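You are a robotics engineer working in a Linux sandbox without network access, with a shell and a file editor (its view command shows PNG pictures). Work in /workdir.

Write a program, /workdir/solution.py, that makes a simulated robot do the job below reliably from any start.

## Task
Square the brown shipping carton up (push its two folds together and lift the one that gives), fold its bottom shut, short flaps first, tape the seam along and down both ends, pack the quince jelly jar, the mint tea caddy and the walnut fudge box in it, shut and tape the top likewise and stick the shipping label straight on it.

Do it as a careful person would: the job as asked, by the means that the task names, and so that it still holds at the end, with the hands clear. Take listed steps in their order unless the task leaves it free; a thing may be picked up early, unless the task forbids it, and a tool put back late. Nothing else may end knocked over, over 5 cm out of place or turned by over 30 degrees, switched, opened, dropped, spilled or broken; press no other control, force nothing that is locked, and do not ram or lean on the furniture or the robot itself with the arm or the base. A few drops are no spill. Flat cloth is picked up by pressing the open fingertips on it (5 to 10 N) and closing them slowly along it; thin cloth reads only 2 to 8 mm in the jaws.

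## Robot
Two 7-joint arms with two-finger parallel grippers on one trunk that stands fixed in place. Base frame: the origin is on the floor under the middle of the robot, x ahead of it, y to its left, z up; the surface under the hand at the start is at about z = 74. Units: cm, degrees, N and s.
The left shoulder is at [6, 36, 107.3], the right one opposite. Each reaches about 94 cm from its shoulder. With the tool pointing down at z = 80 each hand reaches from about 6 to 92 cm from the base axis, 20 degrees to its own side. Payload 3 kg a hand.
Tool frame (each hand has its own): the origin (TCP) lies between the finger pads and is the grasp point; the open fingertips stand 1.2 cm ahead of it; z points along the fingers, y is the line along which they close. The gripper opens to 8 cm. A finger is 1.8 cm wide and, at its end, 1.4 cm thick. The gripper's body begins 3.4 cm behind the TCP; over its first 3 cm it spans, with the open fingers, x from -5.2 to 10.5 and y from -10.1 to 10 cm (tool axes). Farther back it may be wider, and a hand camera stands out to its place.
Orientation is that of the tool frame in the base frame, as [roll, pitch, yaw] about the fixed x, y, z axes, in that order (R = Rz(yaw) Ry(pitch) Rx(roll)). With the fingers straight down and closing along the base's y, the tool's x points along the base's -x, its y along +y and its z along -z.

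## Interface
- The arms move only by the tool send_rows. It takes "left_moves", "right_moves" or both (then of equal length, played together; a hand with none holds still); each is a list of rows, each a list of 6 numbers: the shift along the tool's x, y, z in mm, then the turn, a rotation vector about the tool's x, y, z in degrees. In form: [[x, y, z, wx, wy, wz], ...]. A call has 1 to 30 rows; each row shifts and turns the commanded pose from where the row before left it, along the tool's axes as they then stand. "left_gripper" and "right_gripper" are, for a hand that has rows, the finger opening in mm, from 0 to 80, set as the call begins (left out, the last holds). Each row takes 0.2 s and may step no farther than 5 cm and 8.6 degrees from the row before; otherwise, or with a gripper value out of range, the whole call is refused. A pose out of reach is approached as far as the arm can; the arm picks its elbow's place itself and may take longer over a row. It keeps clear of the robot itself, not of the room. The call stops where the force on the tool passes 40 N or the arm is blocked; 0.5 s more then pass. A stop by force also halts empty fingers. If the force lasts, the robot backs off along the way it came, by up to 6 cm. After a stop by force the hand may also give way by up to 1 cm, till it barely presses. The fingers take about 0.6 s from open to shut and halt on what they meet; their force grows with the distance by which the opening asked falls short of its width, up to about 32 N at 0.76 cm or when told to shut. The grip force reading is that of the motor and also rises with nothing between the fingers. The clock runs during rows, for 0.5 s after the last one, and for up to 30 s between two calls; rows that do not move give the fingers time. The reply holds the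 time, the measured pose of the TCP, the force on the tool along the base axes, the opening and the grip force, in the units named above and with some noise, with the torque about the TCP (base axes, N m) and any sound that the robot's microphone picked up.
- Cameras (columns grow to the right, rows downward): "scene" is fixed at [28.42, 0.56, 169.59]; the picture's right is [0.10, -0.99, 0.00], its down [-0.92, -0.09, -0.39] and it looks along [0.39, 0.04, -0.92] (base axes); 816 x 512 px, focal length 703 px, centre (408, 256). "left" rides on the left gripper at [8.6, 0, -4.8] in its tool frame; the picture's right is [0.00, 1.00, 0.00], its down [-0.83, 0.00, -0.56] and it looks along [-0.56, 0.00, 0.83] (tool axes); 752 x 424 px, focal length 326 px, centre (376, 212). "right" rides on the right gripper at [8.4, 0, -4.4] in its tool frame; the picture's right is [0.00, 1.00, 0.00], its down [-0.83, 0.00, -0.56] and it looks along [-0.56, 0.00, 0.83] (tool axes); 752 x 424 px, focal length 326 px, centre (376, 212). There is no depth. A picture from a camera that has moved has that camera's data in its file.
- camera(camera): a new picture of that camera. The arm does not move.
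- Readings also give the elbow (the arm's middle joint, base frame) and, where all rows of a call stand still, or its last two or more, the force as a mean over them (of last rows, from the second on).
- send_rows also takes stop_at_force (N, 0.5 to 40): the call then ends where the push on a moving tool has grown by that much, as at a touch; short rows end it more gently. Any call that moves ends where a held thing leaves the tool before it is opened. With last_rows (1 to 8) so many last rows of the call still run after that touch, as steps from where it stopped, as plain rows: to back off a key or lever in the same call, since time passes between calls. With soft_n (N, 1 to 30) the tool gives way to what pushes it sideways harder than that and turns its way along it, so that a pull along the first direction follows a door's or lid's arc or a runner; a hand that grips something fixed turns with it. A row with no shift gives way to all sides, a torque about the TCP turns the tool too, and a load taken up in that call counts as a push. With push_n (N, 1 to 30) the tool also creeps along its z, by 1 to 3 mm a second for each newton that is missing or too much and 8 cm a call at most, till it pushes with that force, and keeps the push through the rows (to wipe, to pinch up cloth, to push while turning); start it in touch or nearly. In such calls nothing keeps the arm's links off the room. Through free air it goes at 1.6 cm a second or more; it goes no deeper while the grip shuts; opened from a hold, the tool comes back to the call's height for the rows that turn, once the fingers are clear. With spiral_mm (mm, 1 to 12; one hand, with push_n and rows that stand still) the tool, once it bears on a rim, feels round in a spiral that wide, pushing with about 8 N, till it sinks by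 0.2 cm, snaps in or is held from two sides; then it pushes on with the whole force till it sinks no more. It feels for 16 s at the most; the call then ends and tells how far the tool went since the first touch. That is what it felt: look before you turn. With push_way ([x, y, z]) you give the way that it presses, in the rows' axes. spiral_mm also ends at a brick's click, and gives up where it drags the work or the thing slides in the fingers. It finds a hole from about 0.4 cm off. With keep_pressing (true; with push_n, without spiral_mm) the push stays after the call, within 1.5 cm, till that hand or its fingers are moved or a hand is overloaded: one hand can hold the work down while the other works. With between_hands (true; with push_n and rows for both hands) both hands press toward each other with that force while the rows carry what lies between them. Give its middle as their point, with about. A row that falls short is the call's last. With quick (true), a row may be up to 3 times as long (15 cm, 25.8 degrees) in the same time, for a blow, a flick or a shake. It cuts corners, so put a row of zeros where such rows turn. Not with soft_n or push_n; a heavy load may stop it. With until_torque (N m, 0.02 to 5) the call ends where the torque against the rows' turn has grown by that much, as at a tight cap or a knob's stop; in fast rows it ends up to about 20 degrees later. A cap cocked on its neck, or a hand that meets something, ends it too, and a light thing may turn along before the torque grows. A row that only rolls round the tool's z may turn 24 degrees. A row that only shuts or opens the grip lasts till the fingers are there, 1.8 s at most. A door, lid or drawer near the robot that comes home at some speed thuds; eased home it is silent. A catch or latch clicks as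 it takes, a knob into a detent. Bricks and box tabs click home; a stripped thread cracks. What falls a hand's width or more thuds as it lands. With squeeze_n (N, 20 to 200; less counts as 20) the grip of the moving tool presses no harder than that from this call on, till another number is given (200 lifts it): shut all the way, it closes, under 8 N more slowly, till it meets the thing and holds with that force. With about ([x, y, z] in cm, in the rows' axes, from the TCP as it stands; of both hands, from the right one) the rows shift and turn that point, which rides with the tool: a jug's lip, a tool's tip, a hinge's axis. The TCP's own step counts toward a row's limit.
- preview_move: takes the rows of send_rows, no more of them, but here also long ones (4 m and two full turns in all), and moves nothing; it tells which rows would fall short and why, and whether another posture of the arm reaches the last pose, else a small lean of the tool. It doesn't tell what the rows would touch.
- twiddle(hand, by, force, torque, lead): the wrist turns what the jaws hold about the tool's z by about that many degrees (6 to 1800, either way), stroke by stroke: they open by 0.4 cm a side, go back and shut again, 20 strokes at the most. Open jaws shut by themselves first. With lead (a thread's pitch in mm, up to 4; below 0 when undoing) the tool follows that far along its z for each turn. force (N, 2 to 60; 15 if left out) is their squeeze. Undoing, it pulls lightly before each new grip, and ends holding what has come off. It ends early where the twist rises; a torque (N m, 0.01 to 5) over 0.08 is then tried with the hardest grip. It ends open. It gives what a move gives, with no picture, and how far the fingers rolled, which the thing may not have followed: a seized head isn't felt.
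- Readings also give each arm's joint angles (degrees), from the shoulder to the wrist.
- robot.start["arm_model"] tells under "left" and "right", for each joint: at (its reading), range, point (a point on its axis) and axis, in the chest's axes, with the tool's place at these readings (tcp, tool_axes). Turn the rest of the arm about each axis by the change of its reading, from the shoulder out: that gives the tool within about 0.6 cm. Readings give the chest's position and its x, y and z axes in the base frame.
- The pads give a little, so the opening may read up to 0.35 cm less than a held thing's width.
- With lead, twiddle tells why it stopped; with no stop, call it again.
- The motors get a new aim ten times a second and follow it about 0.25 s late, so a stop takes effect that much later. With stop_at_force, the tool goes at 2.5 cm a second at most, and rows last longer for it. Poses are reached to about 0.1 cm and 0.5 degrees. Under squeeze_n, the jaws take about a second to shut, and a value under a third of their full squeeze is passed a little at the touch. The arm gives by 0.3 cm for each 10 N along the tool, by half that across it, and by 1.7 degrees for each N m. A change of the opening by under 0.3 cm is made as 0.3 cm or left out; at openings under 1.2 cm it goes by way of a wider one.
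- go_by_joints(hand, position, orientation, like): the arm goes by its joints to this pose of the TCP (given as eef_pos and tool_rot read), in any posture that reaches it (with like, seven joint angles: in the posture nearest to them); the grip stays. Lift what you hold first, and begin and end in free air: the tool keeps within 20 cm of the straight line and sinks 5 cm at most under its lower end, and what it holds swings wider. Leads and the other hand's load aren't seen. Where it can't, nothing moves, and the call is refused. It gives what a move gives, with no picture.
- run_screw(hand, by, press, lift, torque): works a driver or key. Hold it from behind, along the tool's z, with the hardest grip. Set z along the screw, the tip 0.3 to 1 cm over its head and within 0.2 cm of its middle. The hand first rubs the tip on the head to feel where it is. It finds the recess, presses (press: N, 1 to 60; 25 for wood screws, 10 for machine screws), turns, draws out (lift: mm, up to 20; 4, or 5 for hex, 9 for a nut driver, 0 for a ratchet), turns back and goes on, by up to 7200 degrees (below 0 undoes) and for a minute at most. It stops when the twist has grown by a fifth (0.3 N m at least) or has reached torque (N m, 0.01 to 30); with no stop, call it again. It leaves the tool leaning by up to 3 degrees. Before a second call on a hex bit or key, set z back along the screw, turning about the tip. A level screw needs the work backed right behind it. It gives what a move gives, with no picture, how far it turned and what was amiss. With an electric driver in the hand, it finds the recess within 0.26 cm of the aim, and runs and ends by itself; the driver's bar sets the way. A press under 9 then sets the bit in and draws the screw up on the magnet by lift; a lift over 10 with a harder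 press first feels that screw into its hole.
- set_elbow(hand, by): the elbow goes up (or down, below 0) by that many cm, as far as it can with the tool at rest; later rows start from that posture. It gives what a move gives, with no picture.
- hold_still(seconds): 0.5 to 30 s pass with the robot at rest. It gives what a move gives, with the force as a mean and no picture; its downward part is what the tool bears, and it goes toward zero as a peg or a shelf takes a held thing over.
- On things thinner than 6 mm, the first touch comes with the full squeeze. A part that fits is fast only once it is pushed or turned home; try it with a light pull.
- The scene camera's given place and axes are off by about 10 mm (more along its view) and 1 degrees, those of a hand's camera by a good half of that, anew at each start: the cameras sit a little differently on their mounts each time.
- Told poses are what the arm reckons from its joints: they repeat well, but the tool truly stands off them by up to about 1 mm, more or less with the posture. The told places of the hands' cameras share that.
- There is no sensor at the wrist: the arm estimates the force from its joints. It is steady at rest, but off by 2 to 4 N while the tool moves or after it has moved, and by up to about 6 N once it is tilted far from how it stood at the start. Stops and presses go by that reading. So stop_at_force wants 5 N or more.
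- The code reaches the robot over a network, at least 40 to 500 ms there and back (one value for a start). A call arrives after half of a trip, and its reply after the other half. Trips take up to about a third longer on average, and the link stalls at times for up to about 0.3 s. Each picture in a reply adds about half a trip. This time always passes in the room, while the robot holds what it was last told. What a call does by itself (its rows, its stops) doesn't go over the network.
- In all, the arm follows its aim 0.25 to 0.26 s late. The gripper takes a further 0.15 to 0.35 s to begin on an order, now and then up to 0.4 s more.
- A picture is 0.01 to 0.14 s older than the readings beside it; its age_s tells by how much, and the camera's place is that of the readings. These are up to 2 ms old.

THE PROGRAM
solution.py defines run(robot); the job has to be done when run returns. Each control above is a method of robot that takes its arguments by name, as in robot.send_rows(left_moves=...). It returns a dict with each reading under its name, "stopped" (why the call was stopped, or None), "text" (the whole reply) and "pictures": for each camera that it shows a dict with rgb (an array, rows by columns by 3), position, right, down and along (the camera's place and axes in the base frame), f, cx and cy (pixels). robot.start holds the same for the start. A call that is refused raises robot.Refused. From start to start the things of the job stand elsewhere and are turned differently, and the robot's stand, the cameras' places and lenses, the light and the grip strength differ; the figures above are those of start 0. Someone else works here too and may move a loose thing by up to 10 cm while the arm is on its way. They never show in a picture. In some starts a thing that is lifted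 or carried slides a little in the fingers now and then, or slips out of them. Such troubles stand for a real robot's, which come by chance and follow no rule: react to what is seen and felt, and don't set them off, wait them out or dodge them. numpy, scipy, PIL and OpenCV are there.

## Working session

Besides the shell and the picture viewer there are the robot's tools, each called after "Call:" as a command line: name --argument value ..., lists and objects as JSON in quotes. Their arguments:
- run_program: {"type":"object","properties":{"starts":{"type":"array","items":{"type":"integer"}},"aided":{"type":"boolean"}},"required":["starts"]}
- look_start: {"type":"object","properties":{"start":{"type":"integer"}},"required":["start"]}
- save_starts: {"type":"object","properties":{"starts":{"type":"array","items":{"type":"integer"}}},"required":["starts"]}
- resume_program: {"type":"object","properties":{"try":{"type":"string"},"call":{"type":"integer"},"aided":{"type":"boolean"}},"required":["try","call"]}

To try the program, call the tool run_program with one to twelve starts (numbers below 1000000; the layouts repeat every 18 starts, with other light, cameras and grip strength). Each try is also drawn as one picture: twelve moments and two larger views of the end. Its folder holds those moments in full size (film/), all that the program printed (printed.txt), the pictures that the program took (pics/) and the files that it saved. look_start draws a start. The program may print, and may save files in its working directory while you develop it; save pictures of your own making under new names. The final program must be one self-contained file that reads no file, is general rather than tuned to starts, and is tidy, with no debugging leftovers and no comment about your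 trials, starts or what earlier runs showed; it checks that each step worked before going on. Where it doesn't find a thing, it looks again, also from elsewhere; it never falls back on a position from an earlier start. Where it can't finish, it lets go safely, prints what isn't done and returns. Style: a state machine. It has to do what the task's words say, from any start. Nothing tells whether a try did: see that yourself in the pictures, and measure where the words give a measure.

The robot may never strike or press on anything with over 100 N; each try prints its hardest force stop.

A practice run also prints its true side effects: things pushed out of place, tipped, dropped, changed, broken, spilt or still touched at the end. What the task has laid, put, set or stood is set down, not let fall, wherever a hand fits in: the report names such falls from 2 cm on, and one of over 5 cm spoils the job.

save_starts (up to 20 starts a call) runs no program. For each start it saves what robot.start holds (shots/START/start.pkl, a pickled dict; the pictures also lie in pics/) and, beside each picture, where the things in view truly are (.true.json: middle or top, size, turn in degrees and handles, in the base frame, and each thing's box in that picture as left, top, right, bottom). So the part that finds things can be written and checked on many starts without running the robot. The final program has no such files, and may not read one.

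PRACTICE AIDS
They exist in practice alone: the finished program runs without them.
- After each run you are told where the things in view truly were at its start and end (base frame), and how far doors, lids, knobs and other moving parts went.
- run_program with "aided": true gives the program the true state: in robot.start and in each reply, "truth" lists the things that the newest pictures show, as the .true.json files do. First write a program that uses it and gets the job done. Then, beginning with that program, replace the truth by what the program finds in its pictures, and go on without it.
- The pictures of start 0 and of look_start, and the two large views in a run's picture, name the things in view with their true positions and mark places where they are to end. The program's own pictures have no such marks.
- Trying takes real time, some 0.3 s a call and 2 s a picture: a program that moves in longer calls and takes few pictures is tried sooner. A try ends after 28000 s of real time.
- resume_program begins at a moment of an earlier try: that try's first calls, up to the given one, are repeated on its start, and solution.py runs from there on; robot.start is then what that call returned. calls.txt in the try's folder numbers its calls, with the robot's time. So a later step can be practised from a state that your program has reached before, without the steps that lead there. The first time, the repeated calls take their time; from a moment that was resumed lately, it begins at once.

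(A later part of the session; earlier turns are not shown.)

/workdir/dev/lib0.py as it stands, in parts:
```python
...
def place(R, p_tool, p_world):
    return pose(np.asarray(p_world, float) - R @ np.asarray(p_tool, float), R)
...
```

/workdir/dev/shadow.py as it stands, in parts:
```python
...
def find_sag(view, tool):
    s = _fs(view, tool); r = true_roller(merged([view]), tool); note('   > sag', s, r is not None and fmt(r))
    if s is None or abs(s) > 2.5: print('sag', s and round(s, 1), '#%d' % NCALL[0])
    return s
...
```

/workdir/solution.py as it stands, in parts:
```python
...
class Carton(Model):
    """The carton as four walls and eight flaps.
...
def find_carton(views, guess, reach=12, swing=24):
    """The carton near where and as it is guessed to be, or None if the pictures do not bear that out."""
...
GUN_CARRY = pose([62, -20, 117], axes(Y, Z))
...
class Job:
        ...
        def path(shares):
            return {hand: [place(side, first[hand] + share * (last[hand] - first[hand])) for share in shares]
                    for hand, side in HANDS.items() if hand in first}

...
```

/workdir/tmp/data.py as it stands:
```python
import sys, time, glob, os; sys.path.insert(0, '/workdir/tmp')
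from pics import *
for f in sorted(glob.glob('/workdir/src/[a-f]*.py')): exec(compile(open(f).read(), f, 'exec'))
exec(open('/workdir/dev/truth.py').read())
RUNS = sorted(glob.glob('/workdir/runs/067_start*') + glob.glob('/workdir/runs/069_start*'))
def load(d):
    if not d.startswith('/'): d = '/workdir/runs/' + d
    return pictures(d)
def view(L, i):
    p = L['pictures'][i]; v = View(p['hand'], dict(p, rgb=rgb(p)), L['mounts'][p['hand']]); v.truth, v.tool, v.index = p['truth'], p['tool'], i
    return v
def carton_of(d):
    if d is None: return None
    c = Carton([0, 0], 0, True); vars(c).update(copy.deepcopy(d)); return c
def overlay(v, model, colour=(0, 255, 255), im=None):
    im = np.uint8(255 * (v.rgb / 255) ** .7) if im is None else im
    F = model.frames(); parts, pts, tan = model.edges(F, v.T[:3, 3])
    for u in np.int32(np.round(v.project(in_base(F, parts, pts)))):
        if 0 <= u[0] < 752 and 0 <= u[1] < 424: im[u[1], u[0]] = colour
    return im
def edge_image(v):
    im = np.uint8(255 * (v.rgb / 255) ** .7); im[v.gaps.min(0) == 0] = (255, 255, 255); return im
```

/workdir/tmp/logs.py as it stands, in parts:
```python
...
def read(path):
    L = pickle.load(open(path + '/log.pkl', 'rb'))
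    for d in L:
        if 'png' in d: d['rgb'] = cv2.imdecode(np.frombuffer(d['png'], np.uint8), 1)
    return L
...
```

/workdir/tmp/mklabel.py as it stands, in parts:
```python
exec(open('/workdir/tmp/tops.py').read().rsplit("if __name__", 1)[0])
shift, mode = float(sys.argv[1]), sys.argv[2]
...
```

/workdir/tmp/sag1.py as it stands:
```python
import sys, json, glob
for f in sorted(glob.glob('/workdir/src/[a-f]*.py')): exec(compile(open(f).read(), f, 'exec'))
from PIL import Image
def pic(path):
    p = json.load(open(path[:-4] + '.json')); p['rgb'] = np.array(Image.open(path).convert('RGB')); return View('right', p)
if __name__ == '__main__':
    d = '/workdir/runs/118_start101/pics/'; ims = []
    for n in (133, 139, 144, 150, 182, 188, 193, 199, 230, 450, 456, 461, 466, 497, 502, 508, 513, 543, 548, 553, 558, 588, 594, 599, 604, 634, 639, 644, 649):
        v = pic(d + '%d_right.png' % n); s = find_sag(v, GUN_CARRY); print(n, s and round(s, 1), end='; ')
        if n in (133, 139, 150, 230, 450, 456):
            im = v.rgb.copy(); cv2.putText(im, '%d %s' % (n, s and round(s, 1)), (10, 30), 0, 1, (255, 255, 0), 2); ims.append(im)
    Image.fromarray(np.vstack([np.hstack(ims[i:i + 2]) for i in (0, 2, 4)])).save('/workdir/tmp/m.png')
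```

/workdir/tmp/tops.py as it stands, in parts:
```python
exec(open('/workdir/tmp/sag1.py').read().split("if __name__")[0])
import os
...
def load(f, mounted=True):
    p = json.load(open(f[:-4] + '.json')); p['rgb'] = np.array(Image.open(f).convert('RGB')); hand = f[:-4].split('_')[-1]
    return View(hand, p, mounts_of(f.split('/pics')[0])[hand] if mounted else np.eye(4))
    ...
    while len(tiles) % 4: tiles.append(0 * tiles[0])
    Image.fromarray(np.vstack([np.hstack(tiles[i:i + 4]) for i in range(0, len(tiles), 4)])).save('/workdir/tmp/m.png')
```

View /workdir/runs/129_start143/film.png

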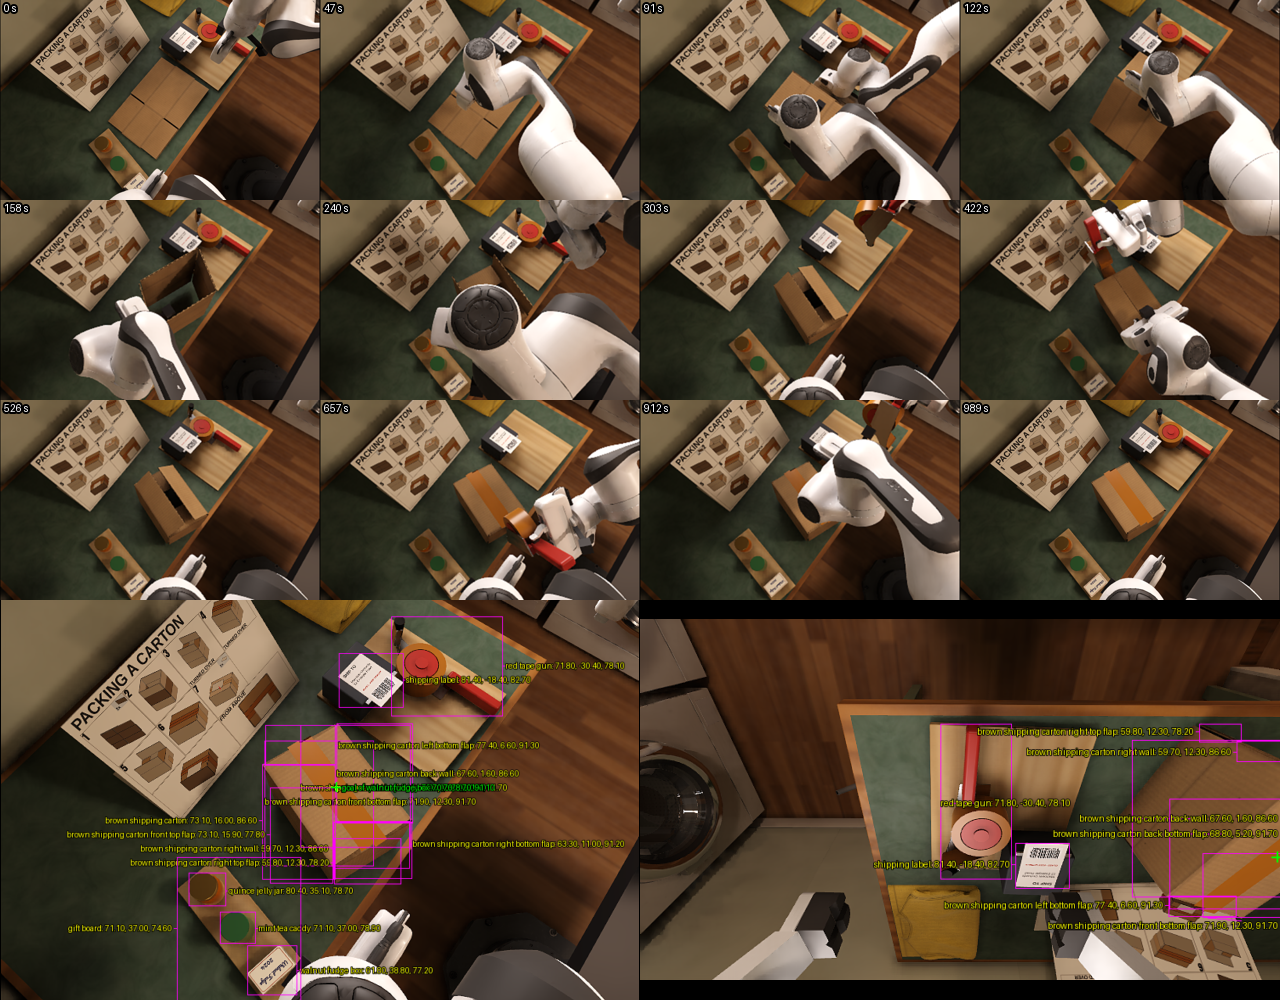

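```bash
cd /workdir && export OMP_NUM_THREADS=1 && cat dev/trace.py dev/shadow.py | cut -c1-220; sed -n 1118,1139p solution.py; sed -n 646,657p solution.py; cat > tmp/p143.py <<'E'
exec(open('/workdir/tmp/tops.py').read().rsplit("if __name__", 1)[0])
d = 'runs/129_start143/pics/'; ims = []
for n in (130, 138, 243, 250, 330, 337, 378, 386):
    v = load(d + '%d_right.png' % n); s = find_sag(v, GUN_CARRY); print(n, 'sag', s and round(s, 1))
for f in ('138_right', '213_left', '313_left', '314_right', '364_left', '412_left'):
    im = np.uint8(255 * (load(d + f + '.png').rgb / 255) ** .7); cv2.putText(im, f, (5, 30), 0, 1, (255, 255, 0), 2); ims.append(im)
Image.fromarray(np.vstack([np.hstack(ims[i:i + 2]) for i in (0, 2, 4)])).save('/workdir/tmp/m.png')
E
python3 tmp/p143.py; sed -n 176,365p runs/129_start143/calls.txt | awk '{printf "%s:%.0f:%s ", $1,$2,$4}' | sed 's/:send_rows//g'
```

```text
# ---- dev: logging
import pickle, sys, time
LOG = dict(pictures=[], finds=[]); TRACE = open('trace.txt', 'w'); JOB = []
def note(*a): print(*a, file=TRACE, flush=True)
def fmt(v, n=1): return ','.join(f'%.{n}f' % x for x in v)
_call, _snap, _init = Arms.call, Job.snap, Job.__init__
NCALL = [0]
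def call(self, control, **a):
    n = len(self.sounds); NCALL[0] += 1
    try: s = _call(self, control, **a)
    except Setback as e:
        note('   REFUSED', control, e); raise
    r = self.reading; f = sys._getframe(1)
    while f.f_back and not isinstance(f.f_locals.get('self'), Job): f = f.f_back
    hands = [h for h in HANDS if h + '_moves' in a or a.get('hand') == h] or HANDS
    note(' #%d %.0fs %s:%d' % (NCALL[0], r['t'], f.f_code.co_name, f.f_lineno), 'JUMP' * (control == 'go_by_joints'), *[f"{h[0].upper()} {fmt(r[h + '_eef_pos'])} F{fmt(r[h + '_ft_force'], 0)} w{r[h + '_grip_width']:.2f}/
         *self.sounds[n:], 'STOP ' + s[:150] if s else '', *[l[:140] for l in r['text'].split('\n') if 'reach' in l or 'short' in l])
    return s
def snap(self, hand):
    r = self.arms.robot.camera(camera=hand); p = r['pictures'][hand]; NCALL[0] += 1
    v = View(hand, p, self.mounts[hand]); v.truth = r.get('truth'); v.tool = self.arms.at(hand); v.index = len(LOG['pictures'])
    LOG['pictures'].append(dict({k: x for k, x in p.items() if k != 'rgb'}, hand=hand, truth=v.truth, tool=v.tool, width=self.arms.width(hand), state=STATE[0], call=NCALL[0],
                                other=self.arms.at('left' if hand == 'right' else 'right')))
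    return v
def init(self, robot):
    _init(self, robot); JOB[:] = [self]
Arms.call, Job.snap, Job.__init__ = call, snap, init
STATE = ['']
def dump():
    j = JOB[0]; LOG['mounts'] = j.mounts
    pickle.dump(LOG, open('log.pkl', 'wb'))
def plain(x): return copy.deepcopy(vars(x)) if isinstance(x, Carton) else x
SAVES = {}
def traced(name):
    f = getattr(Job, name)
    def g(self, *a):
        if name != 'recover':
            STATE[0] = name
            SAVES[NCALL[0]] = name, copy.deepcopy({k: plain(v) for k, v in vars(self).items() if k not in ('arms', 'views')})
            LOG['saves'] = SAVES
        note('==', name, self.visit, 'after call', NCALL[0])
        try: return f(self, *a)
        except Setback as e:
            note('!! SETBACK', name, str(e)[:200]); print('!', name, '#%d' % NCALL[0], str(e)[:90]); raise
        finally: dump()
    setattr(Job, name, g)
for _n in STATES_DEV: traced(_n)
def peek(job):
    T = {}
    for cam in ('left', 'right', 'scene'):
        T.update({t['name']: t for t in job.arms.robot.camera(camera=cam).get('truth') or []}); NCALL[0] += 1
    return show(true_carton(T, job.carton)) + ' FL' + fmt(job.arms.force('left'), 0) + ' FR' + fmt(job.arms.force('right'), 0)


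# ---- dev: real vision, logged beside the truth if there is any
_fc, _ft, _it = find_carton, find_thing, is_taped
LAST, _bo = [0], borne_out
def borne_out(m, views):
    s = _bo(m, views); LAST[0] = s, merit(m, views, 2)[1][0]
    return s
def logged(kind, views, guess, out, text):
    LOG['finds'].append(dict(kind=kind, views=[v.index for v in views], guess=plain(guess), out=plain(out), state=STATE[0])); note('   >', kind, text)
    return out
def find_carton(views, guess, *a):
    t0 = time.time(); c = _fc(views, guess, *a); M = merged(views); text = show(c) + (' sh%.2f' % borne_out(c, views) if c else '') + ' t%.0f' % (time.time() - t0)
    t = M and true_carton(M, c or guess)
    if t:
        text += '  TRUE ' + show(t)
        if c is None or np.linalg.norm(c.place - t.place) > .4 or abs(wrap(c.yaw - t.yaw)) > 1.5 or abs(c.flaps[0] - t.flaps[0])[1::2].max() > 8: print('? carton', STATE[0], '#%d' % NCALL[0], text)
        inside = [f"{n} {fmt(local(t.T, M[TN[n]]['centre']))} t{M[TN[n]].get('tilt')}" for n in GIFTS if TN[n] in M and np.linalg.norm(M[TN[n]]['centre'][:2] - t.place) < 14]
        if inside and STATE[0] == 'fold_long_flaps': note('   > gifts', *inside)
    elif c is None: print('? carton None', STATE[0], '#%d' % NCALL[0])
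    return logged('carton', views, guess, c, text)
def find_thing(name, views, guess, *a, **k):
    T = _ft(name, views, guess, *a, **k); U = true_thing(name, merged(views))
    text = k.get('kind', Thing).__name__[:3] + ' ' + ('None' if T is None else '%s y%.1f' % (fmt(T[:3, 3]), yaw_of(T))) + ' sh%.2f col%.2f' % LAST[0]
    if U is not None: text += '  TRUE %s y%.1f t%s' % (fmt(U[:2, 3]), yaw_of(U), merged(views)[TN[name]].get('tilt'))
    if STATE[0] != 'seek_gift' and (T is None or U is not None and np.linalg.norm(T[:2, 3] - U[:2, 3]) > .5): print('?', name, STATE[0], '#%d' % NCALL[0], text)
    if STATE[0] == 'check_label' and T is not None: c = JOB[0].carton; print('label', fmt(local(c.T, T[:3, 3])[:2]), '%.1f' % wrap(yaw_of(T) - c.yaw, 180))
    return logged(name, views, guess, T, text)
def is_taped(views, carton):
    r = _it(views, carton)
    if not r: print('? tape')
    return logged('tape', views, carton, r, r)
_tape, _fs = Job.tape, find_sag
def find_sag(view, tool):
    s = _fs(view, tool); r = true_roller(merged([view]), tool); note('   > sag', s, r is not None and fmt(r))
    if s is None or abs(s) > 2.5: print('sag', s and round(s, 1), '#%d' % NCALL[0])
    return s
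def roller_note(job):
    if job.arms.robot.start.get('truth'):
        v = job.snap('right'); r = true_roller(merged([v]), v.tool); note('   > roller', r is not None and fmt(r), 'sag %.1f' % job.sag)
        if r is None or abs(r - ROLLER - (17 * sin(job.sag) + .2) * Z).max() > .65: print('? roller', '#%d' % NCALL[0], r)
def tape(self):
    roller_note(self); r = _tape(self); roller_note(self)
    return r
Job.tape = tape
    def survey(self):
        self.arms.park(*HANDS)
        views = []
        for eye, target, (heading,) in (np.split(view, (3, 6)) for view in SURVEY):
            eye = eye + self.visit * np.array([1.5, -1, -1])
            views += self.look(**both(lambda side: sight(eye * [1, side, 1], target * [1, side, 1], heading * side)))
        self.mounts, matches = calibrate(views)
        if matches < 150:
            raise Setback('the pictures show too little to calibrate the cameras')
        for view in views:
            view.T = view.told @ self.mounts[view.hand]
        edge, self.carton, self.things = find_all(views)
        missing = [name for name, found in {'table': edge, 'carton': self.carton, **self.things}.items() if found is None]
        if missing:
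            raise Setback('not seen: ' + ', '.join(missing))
        self.edge = edge[0, 3]
        self.site = np.array([max(59.5, self.edge + 12.5), self.carton.place[1]])
        self.heading = np.interp(self.site[0], (62, 68), (0, -20))
        return 'lay_out'

    # ------------------------------------------------------------ squaring and turning the carton

def is_taped(views, carton):
    """Whether there is tape on both sides of the seam all along it. Next to bare card it is more orange, or it shines."""
    spots = np.array([[(x, y, LID) for x in np.arange(-10, 10.1)] for y in (-.7, .7, -5, 5)])
    taped = False
    for view in views:
        spot = view.trace(apply(carton.T, spots.reshape(-1, 3)))[1:]
        _, green, blue = view.tones[spot].reshape(4, -1, 3).T.swapaxes(1, 2)
        bluer, brighter = (tone[:2] - np.median(tone[2:]) for tone in (blue - green, green))
        taped = taped | view.usable[spot].reshape(4, -1)[:2] & ((bluer < -.15) | (bluer > .1) & (brighter > .1))
    return taped.mean(1).min() > .85


130 sag None
138 sag -2.0
243 sag None
250 sag -1.5
330 sag None
337 sag -2.1
378 sag None
386 sag -1.9
176:495 177:495:camera 178:496:camera 179:499 180:499:camera 181:500:camera 182:507 183:510 184:512 185:517 186:518 187:520 188:522 189:526 190:529 191:529:camera 192:529:camera 193:534 194:537 195:537:camera 196:539 197:539:camera 198:541 199:545 200:547 201:551 202:557 203:560 204:561:camera 205:562 206:566 207:573 208:574 209:576 210:577 211:577:camera 212:578 213:582 214:585 215:585:camera 216:588 217:592 218:594 219:596 220:603 221:605 222:608 223:610 224:612 225:614 226:615 227:617 228:620 229:621 230:622 231:628 232:630 233:631 234:638 235:640 236:642 237:649 238:650 239:657 240:660 241:663 242:665 243:667 244:669 245:672 246:674 247:678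 248:679 249:682 250:685 251:688 252:690 253:694 254:696 255:700 256:701 257:703 258:706 259:712 260:719 261:720 262:727 263:732 264:735 265:737 266:739 267:741 268:744 269:744:camera 270:745:camera 271:747 272:747:camera 273:748:camera 274:751 275:754 276:754:camera 277:756 278:757:camera 279:759 280:762 281:765 282:768 283:775 284:777 285:778:camera 286:779 287:783 288:790 289:791 290:792 291:794 292:794:camera 293:795 294:799 295:802 296:802:camera 297:805 298:809 299:811 300:812 301:819 302:821 303:823:hold_still 304:826 305:830 306:831 307:833 308:840 309:841 310:848 311:853 312:856 313:858 314:860 315:862 316:865 317:866:camera 318:866:camera 319:868 320:868:camera 321:869:camera 322:873 323:875 324:876:camera 325:878 326:881 327:884 328:887 329:894 330:897 331:898:camera 332:899 333:903 334:909 335:910 336:912 337:914 338:914:camera 339:915 340:919 341:922 342:922:camera 343:925 344:929 345:930 346:932 347:939 348:941 349:943:hold_still 350:946 351:949 352:951 353:953 354:960 355:961 356:968 357:972 358:975 359:978 360:980 361:982 362:985 363:985:camera 364:986:camera 365:989 
```

View /workdir/tmp/m.png

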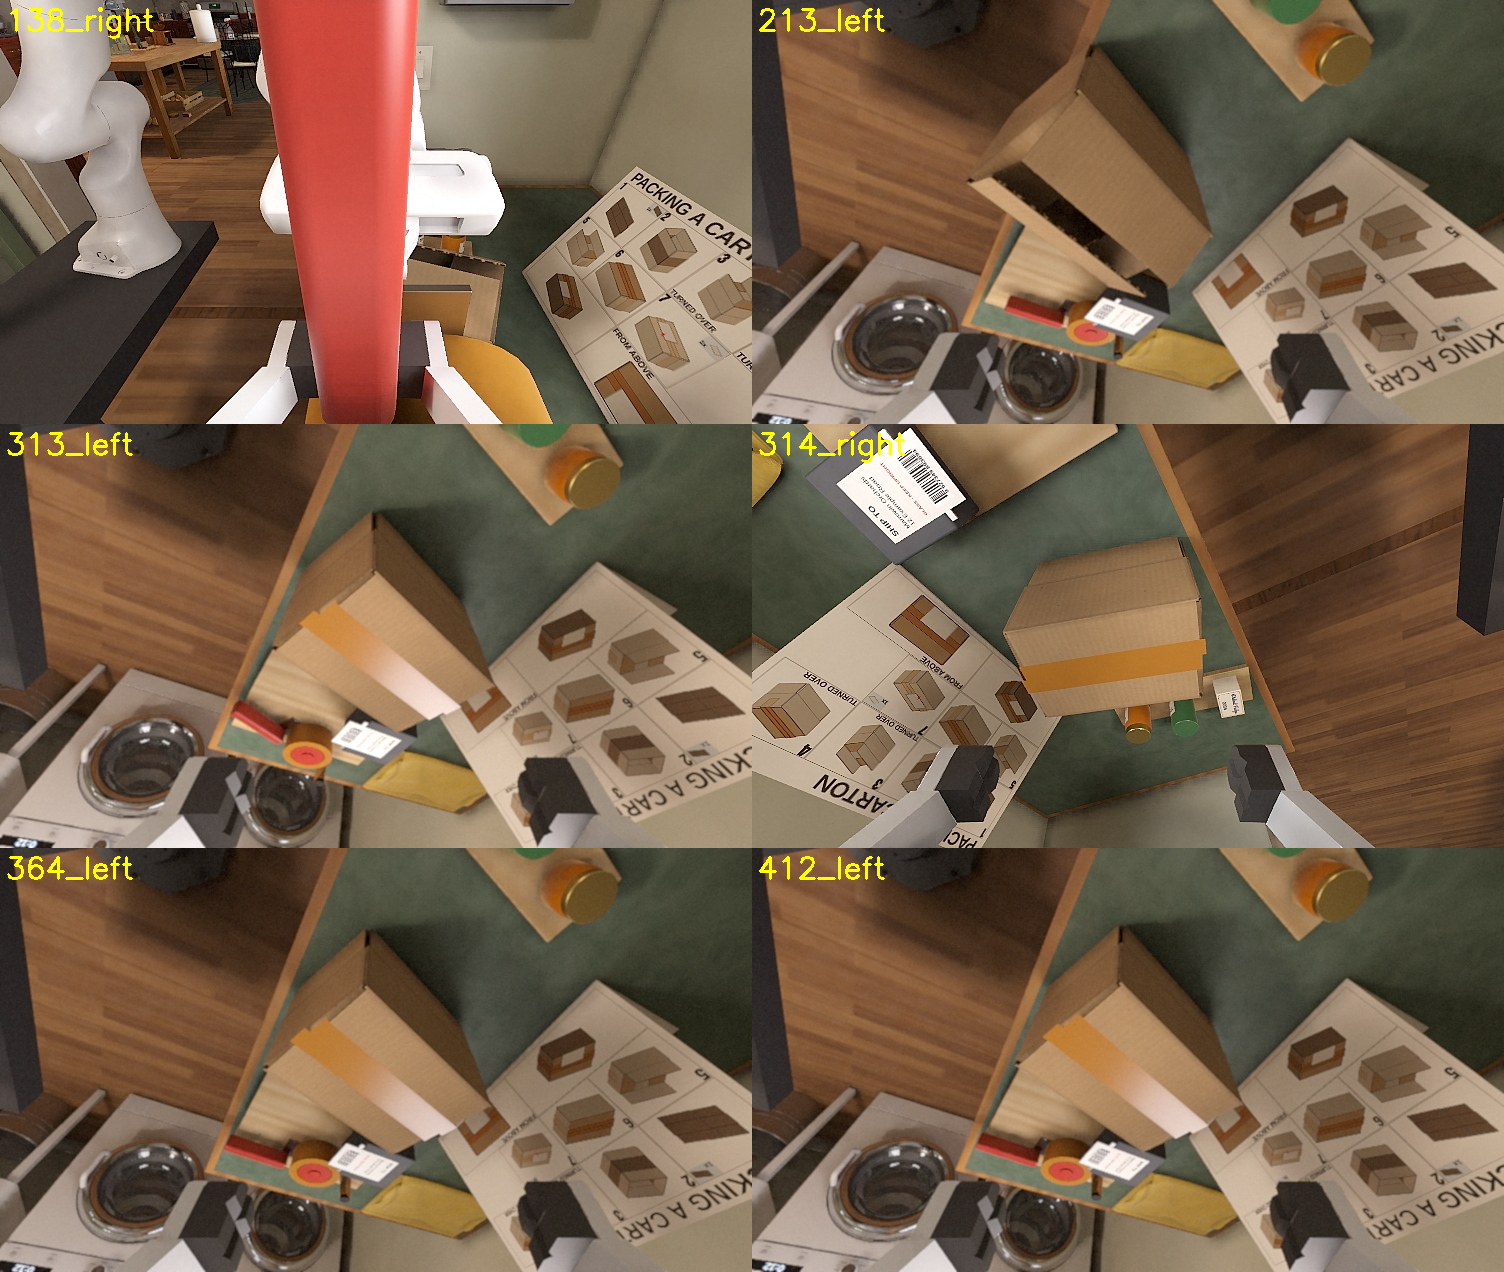

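```bash
cd /workdir && python3 build.py shadow --until tip_over && sed -n 658,682p solution.py && python3 - <<'E'
from PIL import Image
import numpy as np, cv2
ims=[]
for r,n in (('129_start143',130),('129_start143',243),('129_start143',138),('125_start125',129)):
    im=np.array(Image.open('/workdir/runs/%s/pics/%d_right.png'%(r,n)).convert('RGB'))[:,190:560].copy(); cv2.putText(im,'%s %d'%(r[-3:],n),(5,30),0,1,(255,255,0),2); ims.append(im)
Image.fromarray(np.hstack(ims)).save('/workdir/tmp/m.png')
E
```

```text
shadow 1927 lines
def find_sag(view, tool):
    """By how many degrees the nose of the held gun has turned away from the hand, or None if its handle is not made out.

    The handle runs close by the hand's camera, and its two edges meet in the direction in which it points.
    It is redder than what lies behind it, or brighter where it shines.
    """
    rows, middle = np.arange(10, int(.7 * view.size[1]), 6), int(view.centre[0])
    rise, shares, planes = np.gradient(view.tones[rows], axis=1), np.linspace(0, 1, len(rows)), []
    for side in (1, -1):
        red, green = side * rise[..., 0], side * rise[..., 1]
        edges = np.clip(np.minimum(np.linalg.norm(rise, axis=2), np.maximum(4 * (red - green), red)), 0, .15)
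        tops, bottoms = np.meshgrid(middle - side * np.arange(-80, middle), middle - side * np.arange(-50, 200))
        score = sum(line[np.int32(tops + share * (bottoms - tops) + .5)] for line, share in zip(edges, shares)) / len(rows)
        top, bottom = tops.flat[score.argmax()], bottoms.flat[score.argmax()]
        pixels = np.column_stack([top + shares * (bottom - top), rows])
        offsets, met = view.edge_near(pixels, np.tile([1., 0], (len(rows), 1)), 2)
        if score.max() < .095 or met.mean() < .7:
            return None
        slope, start = np.polyfit(rows[met], (pixels[:, 0] + offsets)[met], 1)
        planes.append(np.cross(*view.rays([(start, 0), (start + slope, 1)])))
    x, _, z = np.cross(*planes) @ view.T[:3, :3].T @ tool[:3, :3]
    sag = math.degrees(math.atan(-z / x))
    return sag if abs(sag) < 15 else None
```

Call:
run_program --starts '[143]' --aided true

```text
start 143: the program ran to its end; ended at 476 s after 167 calls; force stops 0; side effects: none; picture: runs/130_start143/film.png
truly, at the start (base frame, cm): brown shipping carton middle [74.2, 16.5, 74.2], turned -90.0 degrees; quince jelly jar middle [80.4, 35.1, 78.7], turned 79.0 degrees; brown shipping carton inside top [69.7, 16.5, 81.8], turned -90.0 degrees; mint tea caddy middle [71.1, 37.0, 78.9], turned 79.0 degrees; walnut fudge box middle [61.8, 38.8, 77.2], turned 79.0 degrees; shipping label middle [81.3, -18.5, 82.7], turned -92.0 degrees; brown shipping carton right bottom flap middle [65.7, -2.0, 74.4], turned to -0.0 degrees (shut 90.0, open 0.0); gift board middle [71.1, 37.0, 74.6], turned 79.0 degrees; brown shipping carton back bottom flap middle [65.3, 1.5, 75.1], turned to 0.0 degrees (shut 90.0, open 0.0); red tape gun middle [72.3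, -30.5, 78.1], turned -2.0 degrees; label feeder middle [83.9, -18.6, 78.9], turned -92.0 degrees; mailing board middle [74.0, -25.4, 74.6], turned -92.0 degrees; brown shipping carton back wall middle [74.2, 1.5, 75.1], turned to 178.0 degrees (shut 90.0, open 0.0); brown shipping carton left bottom flap middle [65.7, 20.0, 74.8], turned to 0.0 degrees (shut 90.0, open 0.0); brown shipping carton front bottom flap middle [65.3, 16.5, 74.2], turned to 0.0 degrees (shut 90.0, open 0.0); brown shipping carton back top flap middle [83.1, 1.5, 75.1], turned to 0.0 degrees (shut 90.0, open 0.0)
truly, at the end (base frame, cm): brown shipping carton middle [71.8, 16.3, 86.6], turned 161.0 degrees; quince jelly jar middle [80.4, 35.1, 78.7], turned 79.0 degrees; brown shipping carton inside top [69.3, 9.0, 91.1], turned 161.0 degrees; mint tea caddy middle [71.1, 37.0, 78.9], turned 79.0 degrees; walnut fudge box middle [61.8, 38.8, 77.2], turned 79.0 degrees; shipping label middle [81.3, -18.5, 82.7], turned -92.0 degrees; brown shipping carton right bottom flap middle [62.0, 11.4, 91.1], turned to 93.3 degrees (shut 90.0, open 0.0); brown shipping carton right wall middle [58.5, 12.8, 86.6], turned to 87.4 degrees (shut 90.0, open 0.0); brown shipping carton front bottom flap middle [70.6, 12.7, 91.7], turned to 90.3 degrees (shut 90.0, open 0.0); brown shipping carton back bottom flap middle [67.5, 5.6, 91.7], turned to 90.3 degrees (shut 90.0, open 0.0); brown shipping carton right top flap middle [58.5, 12.8, 78.2], turned to 0.2 degrees (shut 90.0, open 0.0); brown shipping carton left bottom flap middle [76.1, 6.9, 91.3], turned to 90.0 degrees (shut 90.0, open 0.0); red tape gun middle [73.3, -30.8, 78.1], turned -2.0 degrees; gift board middle [71.1, 37.0, 74.6], turned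 79.0 degrees; brown shipping carton back wall middle [66.2, 2.0, 86.6], turned to 92.6 degrees (shut 90.0, open 0.0); brown shipping carton front top flap middle [71.8, 16.3, 77.8], turned to 0.4 degrees (shut 90.0, open 0.0)
truly, parts that move: brown shipping carton right bottom flap turns from 90 (shut) to 0 (open) degrees: -0 at the start, -0 to 154.1 on the way, 93.3 at the end; brown shipping carton back bottom flap turns from 90 (shut) to 0 (open) degrees: 0 at the start, -1.5 to 90.3 on the way, 90.3 at the end; brown shipping carton back wall turns from 90 (shut) to 0 (open) degrees: 178 at the start, 45 to 178 on the way, 92.6 at the end; brown shipping carton left bottom flap turns from 90 (shut) to 0 (open) degrees: 0 at the start, -0.5 to 148.6 on the way, 90 at the end; brown shipping carton front bottom flap turns from 90 (shut) to 0 (open) degrees: 0 at the start, -1.9 to 90.3 on the way, 90.3 at the end; brown shipping carton back top flap turns from 90 (shut) to 0 (open) degrees: 0 at the start, 0 to 1.8 on the way, 1.4 at the end; brown shipping carton left wall turns from 90 (shut) to 0 (open) degrees: 2 at the start, 2 to 135 on the way, 87.4 at the end; brown shipping carton left top flap turns from 90 (shut) to 0 (open) degrees: 0 at the start, 0 to 0 on the way, 0 at the end
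sag None #102
? roller #155 [-18.2713419   -3.3         -0.35569353]
Not done: packing the gifts, shutting the top, taping the top, sticking the label on. Last trouble: None.
```

```bash
cd /workdir && python3 build.py final && d=$(ls -d runs/130_*) && awk '/== take_gun/{p=1} p' $d/trace.txt | cut -c1-170 | head -130
```

```text
final 1769 lines
== take_gun 0 after call 92
 #93 276s take_gun:1391  L 51.9,34.0,113.0 F-1,0,1 w8.01/0 q0,-17,2,129,1,69,2 e36 
 #94 279s look:1064  R 69.0,-32.2,94.1 F1,0,1 w8.01/0 q9,23,-6,107,3,50,3 e-34 
   > gun Thi 72.3,-30.5,74.0 y-2.0 sh0.95 col0.77  TRUE 72.3,-30.5 y-2.0 t0
 #96 282s take_gun:1393  R 69.2,-32.1,85.2 F1,0,-0 w4.99/0 q10,32,-7,109,6,40,1 e-33 
 #97 285s take_gun:1394  R 69.2,-32.1,78.3 F2,-0,2 w4.99/0 q9,40,-6,107,7,34,1 e-33 
 #98 288s take_gun:1396  R 69.2,-32.1,78.2 F2,-0,2 w2.20/20 q9,40,-6,107,7,34,1 e-33 
 #99 291s take_gun:1401  R 69.1,-32.1,92.2 F0,1,-4 w2.20/19 q11,24,-8,108,4,48,3 e-33 
== align_gun 0 after call 99
 #100 298s see_sag:1407  R 63.7,-23.0,110.8 F1,-0,-5 w2.20/21 q-6,19,-1,101,63,97,40 e-38 
 #101 301s see_sag:1407  R 62.0,-20.0,117.0 F2,1,-5 w2.20/20 q-7,8,1,117,87,94,55 e-37 
   > sag None -16.7,-3.3,6.3
 #103 303s see_sag:1411  R 62.0,-20.0,117.0 F2,1,-5 w2.20/20 q-7,8,1,117,87,94,55 e-37 
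 #104 307s align_gun:1423  L 62.9,-7.0,109.4 F-1,-0,1 w0.92/0 q13,20,16,104,82,53,64 e30 
 #105 313s align_gun:1424  L 62.8,-15.8,109.2 F-1,2,1 w0.92/0 q20,28,18,93,80,45,68 e26 
 #106 314s align_gun:1424  L 62.8,-15.8,109.3 F-0,2,1 w0.92/0 q20,28,18,93,80,45,68 e26 
 #107 316s align_gun:1425  L 62.9,-6.8,109.2 F-1,-2,3 w0.92/0 q12,20,17,104,82,53,63 e30 
 #108 318s see_sag:1407  R 62.0,-20.0,117.0 F1,1,-5 w2.20/20 q-7,8,1,117,87,94,55 e-37 
   > sag -2.1888645686507773 -17.2,-3.3,-0.3
 #110 319s see_sag:1411  R 62.0,-20.0,117.0 F1,1,-5 w2.20/19 q-7,8,1,117,87,94,55 e-37 
 #111 323s align_gun:1427  L 52.0,34.1,112.9 F-2,-2,0 w8.01/0 q-0,-17,3,129,1,68,1 e36 
   > roller -17.2,-3.3,-0.3 sag -2.2
== tape 0 after call 112
 #113 326s look:1064  L 60.3,24.5,115.8 F-1,-0,2 w8.01/0 q8,-3,3,110,4,70,-51 e35 
   > carton ST 68.9,9.2 y-18.8 s88 91,51,94,52/0,0,0,0 sh0.70 t1  TRUE ST 69.0,9.3 y-19.0 s87 90,53,93,52/0,1,0,0
 #115 329s tape:1441  L 61.4,11.8,104.1 F-1,0,2 w8.01/0 q11,2,11,135,-17,9,20 e33 
 #116 333s tape:1442  L 61.5,11.7,95.4 F-1,-0,5 w8.01/0 q24,13,-7,134,-44,-2,44 e31 
 #117 335s tape:1443  L 61.5,11.8,94.7 F1,-0,6 w3.98/0 q27,14,-11,133,-46,-4,47 e30 
 #118 337s tape:1444  L 61.5,11.7,93.3 F-0,0,13 w3.89/0 q33,17,-17,132,-49,-6,50 e29 
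 #119 344s tape_far_end:1464  R 86.2,0.7,112.4 F1,0,-4 w2.20/20 q12,52,8,56,97,56,76 e-28 
 #120 347s tape_far_end:1464  R 88.6,2.8,104.0 F2,2,-4 w2.20/20 q15,69,8,38,96,53,78 e-27 
 #121 350s tape_far_end:1466  R 86.1,3.6,104.0 F5,-1,-5 w2.24/20 q15,60,7,54,102,53,69 e-27 
 #122 351s tape_far_end:1469  R 87.3,3.3,104.0 F-0,1,-6 w2.20/20 q16,64,6,48,100,54,74 e-27 
 #123 353s tape_far_end:1470  R 85.6,3.9,104.1 F5,-0,-4 w2.31/20 q15,58,8,56,102,53,68 e-27 
 #124 354s tape_far_end:1469  R 87.2,3.4,104.0 F0,1,-5 w2.20/20 q15,64,7,48,100,53,73 e-27 
 #125 356s tape_far_end:1470  R 85.5,3.9,104.1 F4,-0,-5 w2.31/20 q15,58,9,56,102,53,68 e-27 rip 
 #126 358s tape_far_end:1466  R 85.8,3.8,105.8 F2,-1,-5 w2.31/20 q15,58,8,55,101,53,71 e-27 
 #127 360s tape_far_end:1469  R 87.2,3.3,105.9 F1,2,-6 w2.20/20 q15,62,7,48,99,53,75 e-27 
 #128 361s tape_far_end:1470  R 85.5,3.9,105.9 F6,-0,-4 w2.31/20 q14,57,9,57,101,52,69 e-27 rip 
 #129 364s tape_far_end:1466  R 85.9,3.8,107.7 F4,-0,-4 w2.31/20 q15,57,9,55,100,52,72 e-27 
 #130 365s tape_far_end:1469  R 87.2,3.3,107.7 F2,1,-4 w2.20/20 q15,61,8,48,98,52,76 e-27 
 #131 367s tape_far_end:1470  R 85.6,3.9,107.7 F5,0,-4 w2.31/20 q14,56,9,57,100,52,71 e-27 
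 #132 368s tape_far_end:1469  R 87.3,3.3,107.7 F1,2,-4 w2.20/20 q15,61,8,48,98,52,76 e-27 
 #133 370s tape_far_end:1470  R 85.5,3.8,107.7 F5,-2,-4 w2.31/20 q14,55,10,57,100,52,71 e-27 rip 
 #134 375s tape_far_end:1471  R 83.5,4.6,111.0 F2,1,-6 w2.20/19 q15,49,9,64,102,51,67 e-27 
 #135 377s tape_far_end:1474  R 83.5,4.6,110.9 F2,2,-1 w2.20/20 q15,49,9,64,102,51,67 e-27 rip STOP stopped in row 4 (right hand): the force on the tool changed by as muc
 #136 378s tape:1447  L 61.4,11.7,93.3 F-1,-1,10 w3.98/0 q30,16,-14,133,-48,-6,48 e29 
 #137 384s tape:1448  R 73.6,8.0,110.9 F3,-0,3 w2.20/20 q14,33,15,89,113,49,53 e-28 rip rip rip 
 #138 387s tape:1449  L 59.5,12.3,96.8 F-0,-0,-0 w4.00/0 q21,9,-3,138,-41,-2,41 e32 
 #139 389s tape:1450  L 52.1,34.0,113.0 F-1,-2,2 w8.01/0 q-1,-17,3,128,1,69,1 e36 
 #140 396s tape:1451  R 63.6,11.5,110.8 F3,0,1 w2.20/20 q16,22,20,106,125,47,42 e-28 rip rip rip 
 #141 397s tape_near_end:1482  R 63.6,11.5,111.8 F3,-1,-5 w2.20/20 q16,21,20,106,124,46,43 e-28 
 #142 404s tape_near_end:1483  R 48.3,16.5,108.0 F4,0,-0 w2.20/20 q26,11,21,124,146,47,-26 e-27 
 #143 406s tape_near_end:1483  R 45.0,17.7,105.0 F1,-1,-3 w2.20/20 q29,12,21,127,152,50,-46 e-27 
 #144 410s tape_near_end:1484  L 74.1,7.6,100.7 F-1,0,2 w6.01/0 q14,35,12,80,-9,60,9 e29 
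 #145 412s tape_near_end:1485  L 74.2,7.6,93.8 F-0,-0,2 w6.01/0 q14,39,11,84,-10,52,10 e28 
 #146 413s tape_near_end:1486  L 74.2,7.6,93.1 F-4,2,14 w5.98/0 q14,40,11,84,-10,52,9 e28 
 #147 415s tape_near_end:1487  R 42.5,18.5,102.5 F3,1,-4 w2.20/19 q31,14,22,128,155,52,-55 e-26 
 #148 418s tape_near_end:1489  R 41.4,19.0,98.3 F-2,2,-4 w2.20/20 q33,19,20,129,158,57,-69 e-24 rip 
 #149 421s tape_near_end:1491  R 43.0,18.5,98.3 F-4,3,-4 w2.51/20 q32,20,20,128,155,57,-67 e-24 rip rip 
 #150 424s tape_near_end:1492  R 44.5,17.9,95.5 F-3,4,-5 w2.84/20 q31,24,18,127,153,59,-68 e-24 
 #151 426s tape_near_end:1493  R 42.9,18.4,95.5 F2,1,-5 w2.84/20 q32,23,19,128,155,59,-70 e-23 
 #152 428s tape_near_end:1496  L 74.2,7.6,101.4 F0,-0,1 w6.01/0 q14,34,12,80,-9,61,9 e28 
 #153 431s tape_near_end:1497  L 52.1,33.9,113.0 F-0,-1,-1 w8.01/0 q-1,-17,3,128,1,69,2 e36 
 #154 437s tape_near_end:1498  R 55.0,14.4,118.0 F2,2,-3 w2.27/20 q21,8,21,114,132,40,16 e-29 snap 
   > roller -18.3,-3.3,-0.4 sag -2.2
== return_gun 0 after call 155
 #156 445s return_gun:1504  R 61.4,-17.9,117.6 F1,1,-4 w2.20/19 q-2,6,-0,119,88,91,53 e-37 
 #157 446s return_gun:1504  R 61.8,-20.1,117.6 F1,1,-4 w2.20/20 q-4,8,-2,117,87,94,54 e-37 
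 #158 452s return_gun:1507  R 66.8,-29.3,99.2 F1,-1,-3 w2.20/20 q6,23,-6,98,22,74,10 e-35 
 #159 457s return_gun:1507  R 68.7,-32.4,82.0 F0,-1,-2 w2.20/20 q10,34,-7,110,6,35,2 e-33 
 #160 460s return_gun:1508  R 68.8,-32.4,78.6 F-0,-2,2 w2.20/20 q9,38,-6,109,7,31,1 e-33 
 #161 464s return_gun:1509  R 68.7,-32.4,78.6 F1,-2,0 w4.51/0 q9,38,-6,109,6,32,1 e-33 
 #162 466s return_gun:1511  R 68.5,-32.3,92.4 F1,-2,0 w4.51/0 q11,23,-8,110,4,46,3 e-33 
 #163 468s return_gun:1512  R 52.0,-34.1,113.4 F3,-0,-0 w8.01/0 q11,-18,-8,129,-3,68,5 e-38 
== check_tape 0 after call 163
 #164 472s look:1064  L 60.2,24.6,115.7 F-0,0,1 w8.01/0 q8,-3,3,110,4,70,-50 e35 R 60.2,-6.1,115.9 F0,-1,-0 w8.01/0 q25,8,3,96,2,72,-33 e-30 
   > carton ST 68.9,9.0 y-18.7 s88 90,90,90,90/0,0,0,0 sh0.68 t1  TRUE ST 69.0,9.2 y-19.0 s87 90,90,93,90/0,0,0,1
   > tape True
 #167 476s let_go:1746  L 52.0,34.0,113.1 F-0,-1,1 w8.01/0 q-0,-17,2,128,1,69,1 e36 R 51.9,-34.0,113.0 F2,1,1 w8.01/0 q12,-18,-9,129,-3,69,5 e-38 
```

View /workdir/tmp/m.png

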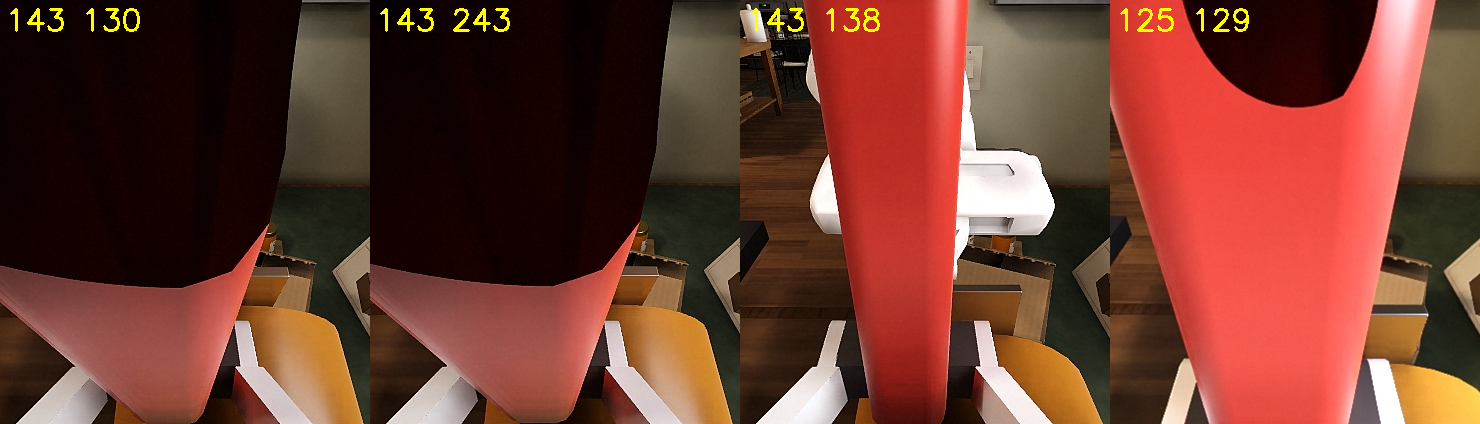

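```bash
cd /workdir && md5sum solution.py && export OMP_NUM_THREADS=1 && cat > tmp/p143b.py <<'E'
exec(open('/workdir/tmp/tops.py').read().rsplit("if __name__", 1)[0])
d = 'runs/129_start143/pics/'
for n, fl in ((117, 52), (142, 52), (213, 52), (229, 52), (254, 52), (313, 90), (364, 90)):
    vs = [load(f) for f in (d + '%d_left.png' % n, d + '%d_right.png' % (n + 1)) if os.path.exists(f)]
    c = Carton(np.array([69, 9.]), -19, False); c.flaps[0] = [90, fl, 90, fl]; c.taped = [fl == 90, False]
    c = find_carton(vs, c); print(n, c and (c.place.round(1), round(c.yaw, 1), c.flaps[0].round()))
E
python3 tmp/p143b.py; grep -l "== tape [1-9]" runs/*/trace.txt | tr '\n' ' '; echo; for f in $(grep -l "== tape [1-9]" runs/*/trace.txt | tail -14); do echo "$f: $(grep -E '^== tape|^!! SETBACK (tape|align)|> tape|rip|snap' $f | sed -E 's/^ #[0-9]+ [0-9]+s tape(_far_end|_near_end)?:[0-9]+ .* e-?[0-9]+ (.*)/\1:\2/; s/STOP.*//; s/after call//; s/_end//; s/^ #.* e-?[0-9]+ //' | tr '\n' ' ' | tr -s ' ' | cut -c1-420)"; done; echo; for f in runs/1[012]*/trace.txt runs/09*/trace.txt; do g=$(grep -m1 -o "take_gun:[0-9]* .* w2\.[0-9]*/[0-9]*" $f | sed 's/.*\///'); [ -n "$g" ] && echo -n "$g "; done
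```

```text
8081d01556059911002079a574d62aed  solution.py
117 (array([68.8,  9.3]), np.float64(-19.7), array([91., 52., 91., 51.]))
142 (array([68.8,  9.3]), np.float64(-19.8), array([91., 51., 92., 50.]))
213 (array([63.2, 11. ]), np.float64(-21.2), array([107.,  52.,  92.,  52.]))
229 (array([68.8,  9.1]), np.float64(-19.7), array([91., 52., 92., 52.]))
254 (array([68.8,  9.1]), np.float64(-19.8), array([91., 52., 92., 52.]))
313 (array([70.2,  8.5]), np.float64(-17.5), array([90., 90., 90., 90.]))
364 (array([70.2,  8.5]), np.float64(-17.4), array([90., 90., 90., 90.]))
runs/070_start30/trace.txt runs/072_start38/trace.txt runs/072_start39/trace.txt runs/072_start40/trace.txt runs/072_start42/trace.txt runs/072_start43/trace.txt runs/072_start47/trace.txt runs/078_start60/trace.txt 
runs/070_start30/trace.txt: == tape 0 104 :rip :rip rip :rip :rip rip rip :rip rip rip :rip :snap > tape [1. 1.] == tape 0 326 :rip :rip rip :rip :rip rip rip :rip rip rip !! SETBACK tape stopped in row 7 (left hand): the arm was blocked; the commanded pose is now the measured one snap == tape 1 374 :rip :rip rip :rip :rip rip rip :rip rip rip :rip snap rip :snap > tape [1. 1.] 
runs/072_start38/trace.txt: == tape 0 101 !! SETBACK tape the tape did not take hold on the far end == tape 1 145 !! SETBACK tape the tape did not take hold on the far end == tape 2 189 !! SETBACK tape the tape did not take hold on the far end == tape 3 233 !! SETBACK tape the tape did not take hold on the far end == tape 4 278 :rip :snap rip :rip rip rip :rip rip :snap thud !! SETBACK tape a pose was out of reach 
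runs/072_start39/trace.txt: == tape 0 104 :rip :rip rip :rip :rip rip rip :rip rip rip !! SETBACK tape stopped in row 13 (right hand): the force on the tool passed its limit at 41 N (the readings are from after the stop); the commanded pose is now the measured one snap == tape 1 150 :rip :rip rip :rip :rip rip rip :rip rip rip !! SETBACK tape stopped in row 13 (right hand): the force on the tool passed its limit at 43 N (the readings are from a
runs/072_start40/trace.txt: == tape 0 100 :rip :rip rip :rip :rip rip rip :rip rip rip !! SETBACK tape stopped in row 15 (right hand): the force on the tool passed its limit at 44 N (the readings are from after the stop); the commanded pose is now the measured one snap == tape 1 146 :rip :rip rip :rip :rip rip rip :rip rip rip :rip :snap > tape True == tape 0 354 :rip snap rip :snap rip rip :rip :rip rip rip :rip rip rip :rip rip :snap > tape T
runs/072_start42/trace.txt: == tape 0 103 :rip :rip rip :rip :rip rip rip :rip rip rip :rip :snap > tape True == tape 0 304 :rip :rip rip :rip :rip rip rip :rip rip rip !! SETBACK tape stopped in row 15 (right hand): the force on the tool passed its limit at 41 N (the readings are from after the stop); the commanded pose is now the measured one snap == tape 1 361 :rip :rip rip :rip :rip rip rip :rip rip rip :rip :snap > tape True 
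runs/072_start43/trace.txt: == tape 0 105 :rip :rip rip :rip :rip rip rip :rip rip rip !! SETBACK tape stopped in row 15 (right hand): the force on the tool passed its limit at 42 N (the readings are from after the stop); the commanded pose is now the measured one snap == tape 1 151 :rip :rip rip :rip :rip rip rip :rip rip rip :rip rip :snap > tape True == tape 0 359 :rip :rip rip :rip :rip rip rip :rip rip rip :rip rip :snap > tape True 
runs/072_start47/trace.txt: == tape 0 103 :rip :rip rip :rip :rip rip rip :rip rip rip !! SETBACK tape stopped in row 16 (right hand): the force on the tool passed its limit at 41 N (the readings are from after the stop); the commanded pose is now the measured one snap == tape 1 149 :rip :rip rip :rip :rip rip rip :rip rip rip :rip :snap > tape True == tape 0 352 :rip :rip rip :rip :rip rip rip :rip rip rip :rip :snap > tape True 
runs/078_start60/trace.txt: == tape 0 109 _far:rip _far:rip _far:rip _far:rip :rip rip rip :rip rip rip _near:rip _near:rip _near:snap > tape True == tape 0 325 _far:rip _far:snap rip _far:rip _far:rip _far:rip :rip rip rip rip :rip rip snap _near:rip _near:rip snap rip _near:snap > tape True == tape 1 394 _far:rip _far:rip _far:rip _far:rip :rip rip rip :rip rip rip _near:rip _near:rip _near:rip snap rip _near:snap > tape True 

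32 22 29 32 32 32 36 31 34 29 42 39 39 27 38 39 38 35 20 41 22 44 36 26 37 
```

```bash
cd /workdir && python3 - <<'E'
import glob, json, numpy as np
# number of taping attempts per whole try: left-only carton looks that follow a look at the held gun
for run in ('078','080','098','104','118','120','125','129'):
    out=[]
    for d in sorted(glob.glob('runs/%s_*'%run)):
        seq=[]
        for f in sorted(glob.glob(d+'/pics/*.json'))[11:]:
            p=json.load(open(f)); h=f[:-5].split('_')[-1]
            seq.append('S' if h=='right' and p['along'][1]>.7 and p['position'][2]>120 else h[0])
        s=''.join(seq); out.append('%s:%d/%d'%(d.split('start')[1], s.count('Sl'), s.count('S')))
    print(run,' '.join(out))
E
```

```text
078 53:2/2 54:3/5 55:2/2 56:2/2 57:2/2 58:2/2 59:2/2 60:3/6 61:2/2 62:2/2 63:2/2 64:2/2
080 65:2/2 66:2/2 67:2/2 68:2/2 69:2/2 70:2/2 71:0/0 72:2/2 73:2/4 74:2/3 75:2/2 76:2/2
098 77:1/2 78:2/2 79:2/2 80:2/2 81:2/2 82:2/2 83:2/2 84:2/3 85:1/1 86:2/2 87:2/2 88:2/2
104 100:2/2 89:2/3 90:2/2 91:2/2 92:2/2 93:2/2 94:2/2 95:2/2 96:2/2 97:2/2 98:2/2 99:2/2
118 101:8/29 102:2/2 103:2/3 104:2/2 105:2/2 106:2/2 107:2/2 108:2/2 109:2/2 110:3/3 111:2/2 112:2/2
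120 101:2/2 113:2/2 114:2/2 115:2/2 116:2/2 117:2/2 118:2/2 119:2/2 120:2/2 121:2/4 122:2/2 123:2/2
125 124:2/2 125:2/2 126:2/2 127:2/2 128:2/2 129:2/2 130:2/2 131:2/2 132:2/2 133:2/2 134:2/2 135:2/2
129 136:2/2 137:2/2 138:2/2 139:2/2 140:2/2 141:2/2 142:2/2 143:4/8 144:2/2 146:2/2 148:2/2 151:2/2
```

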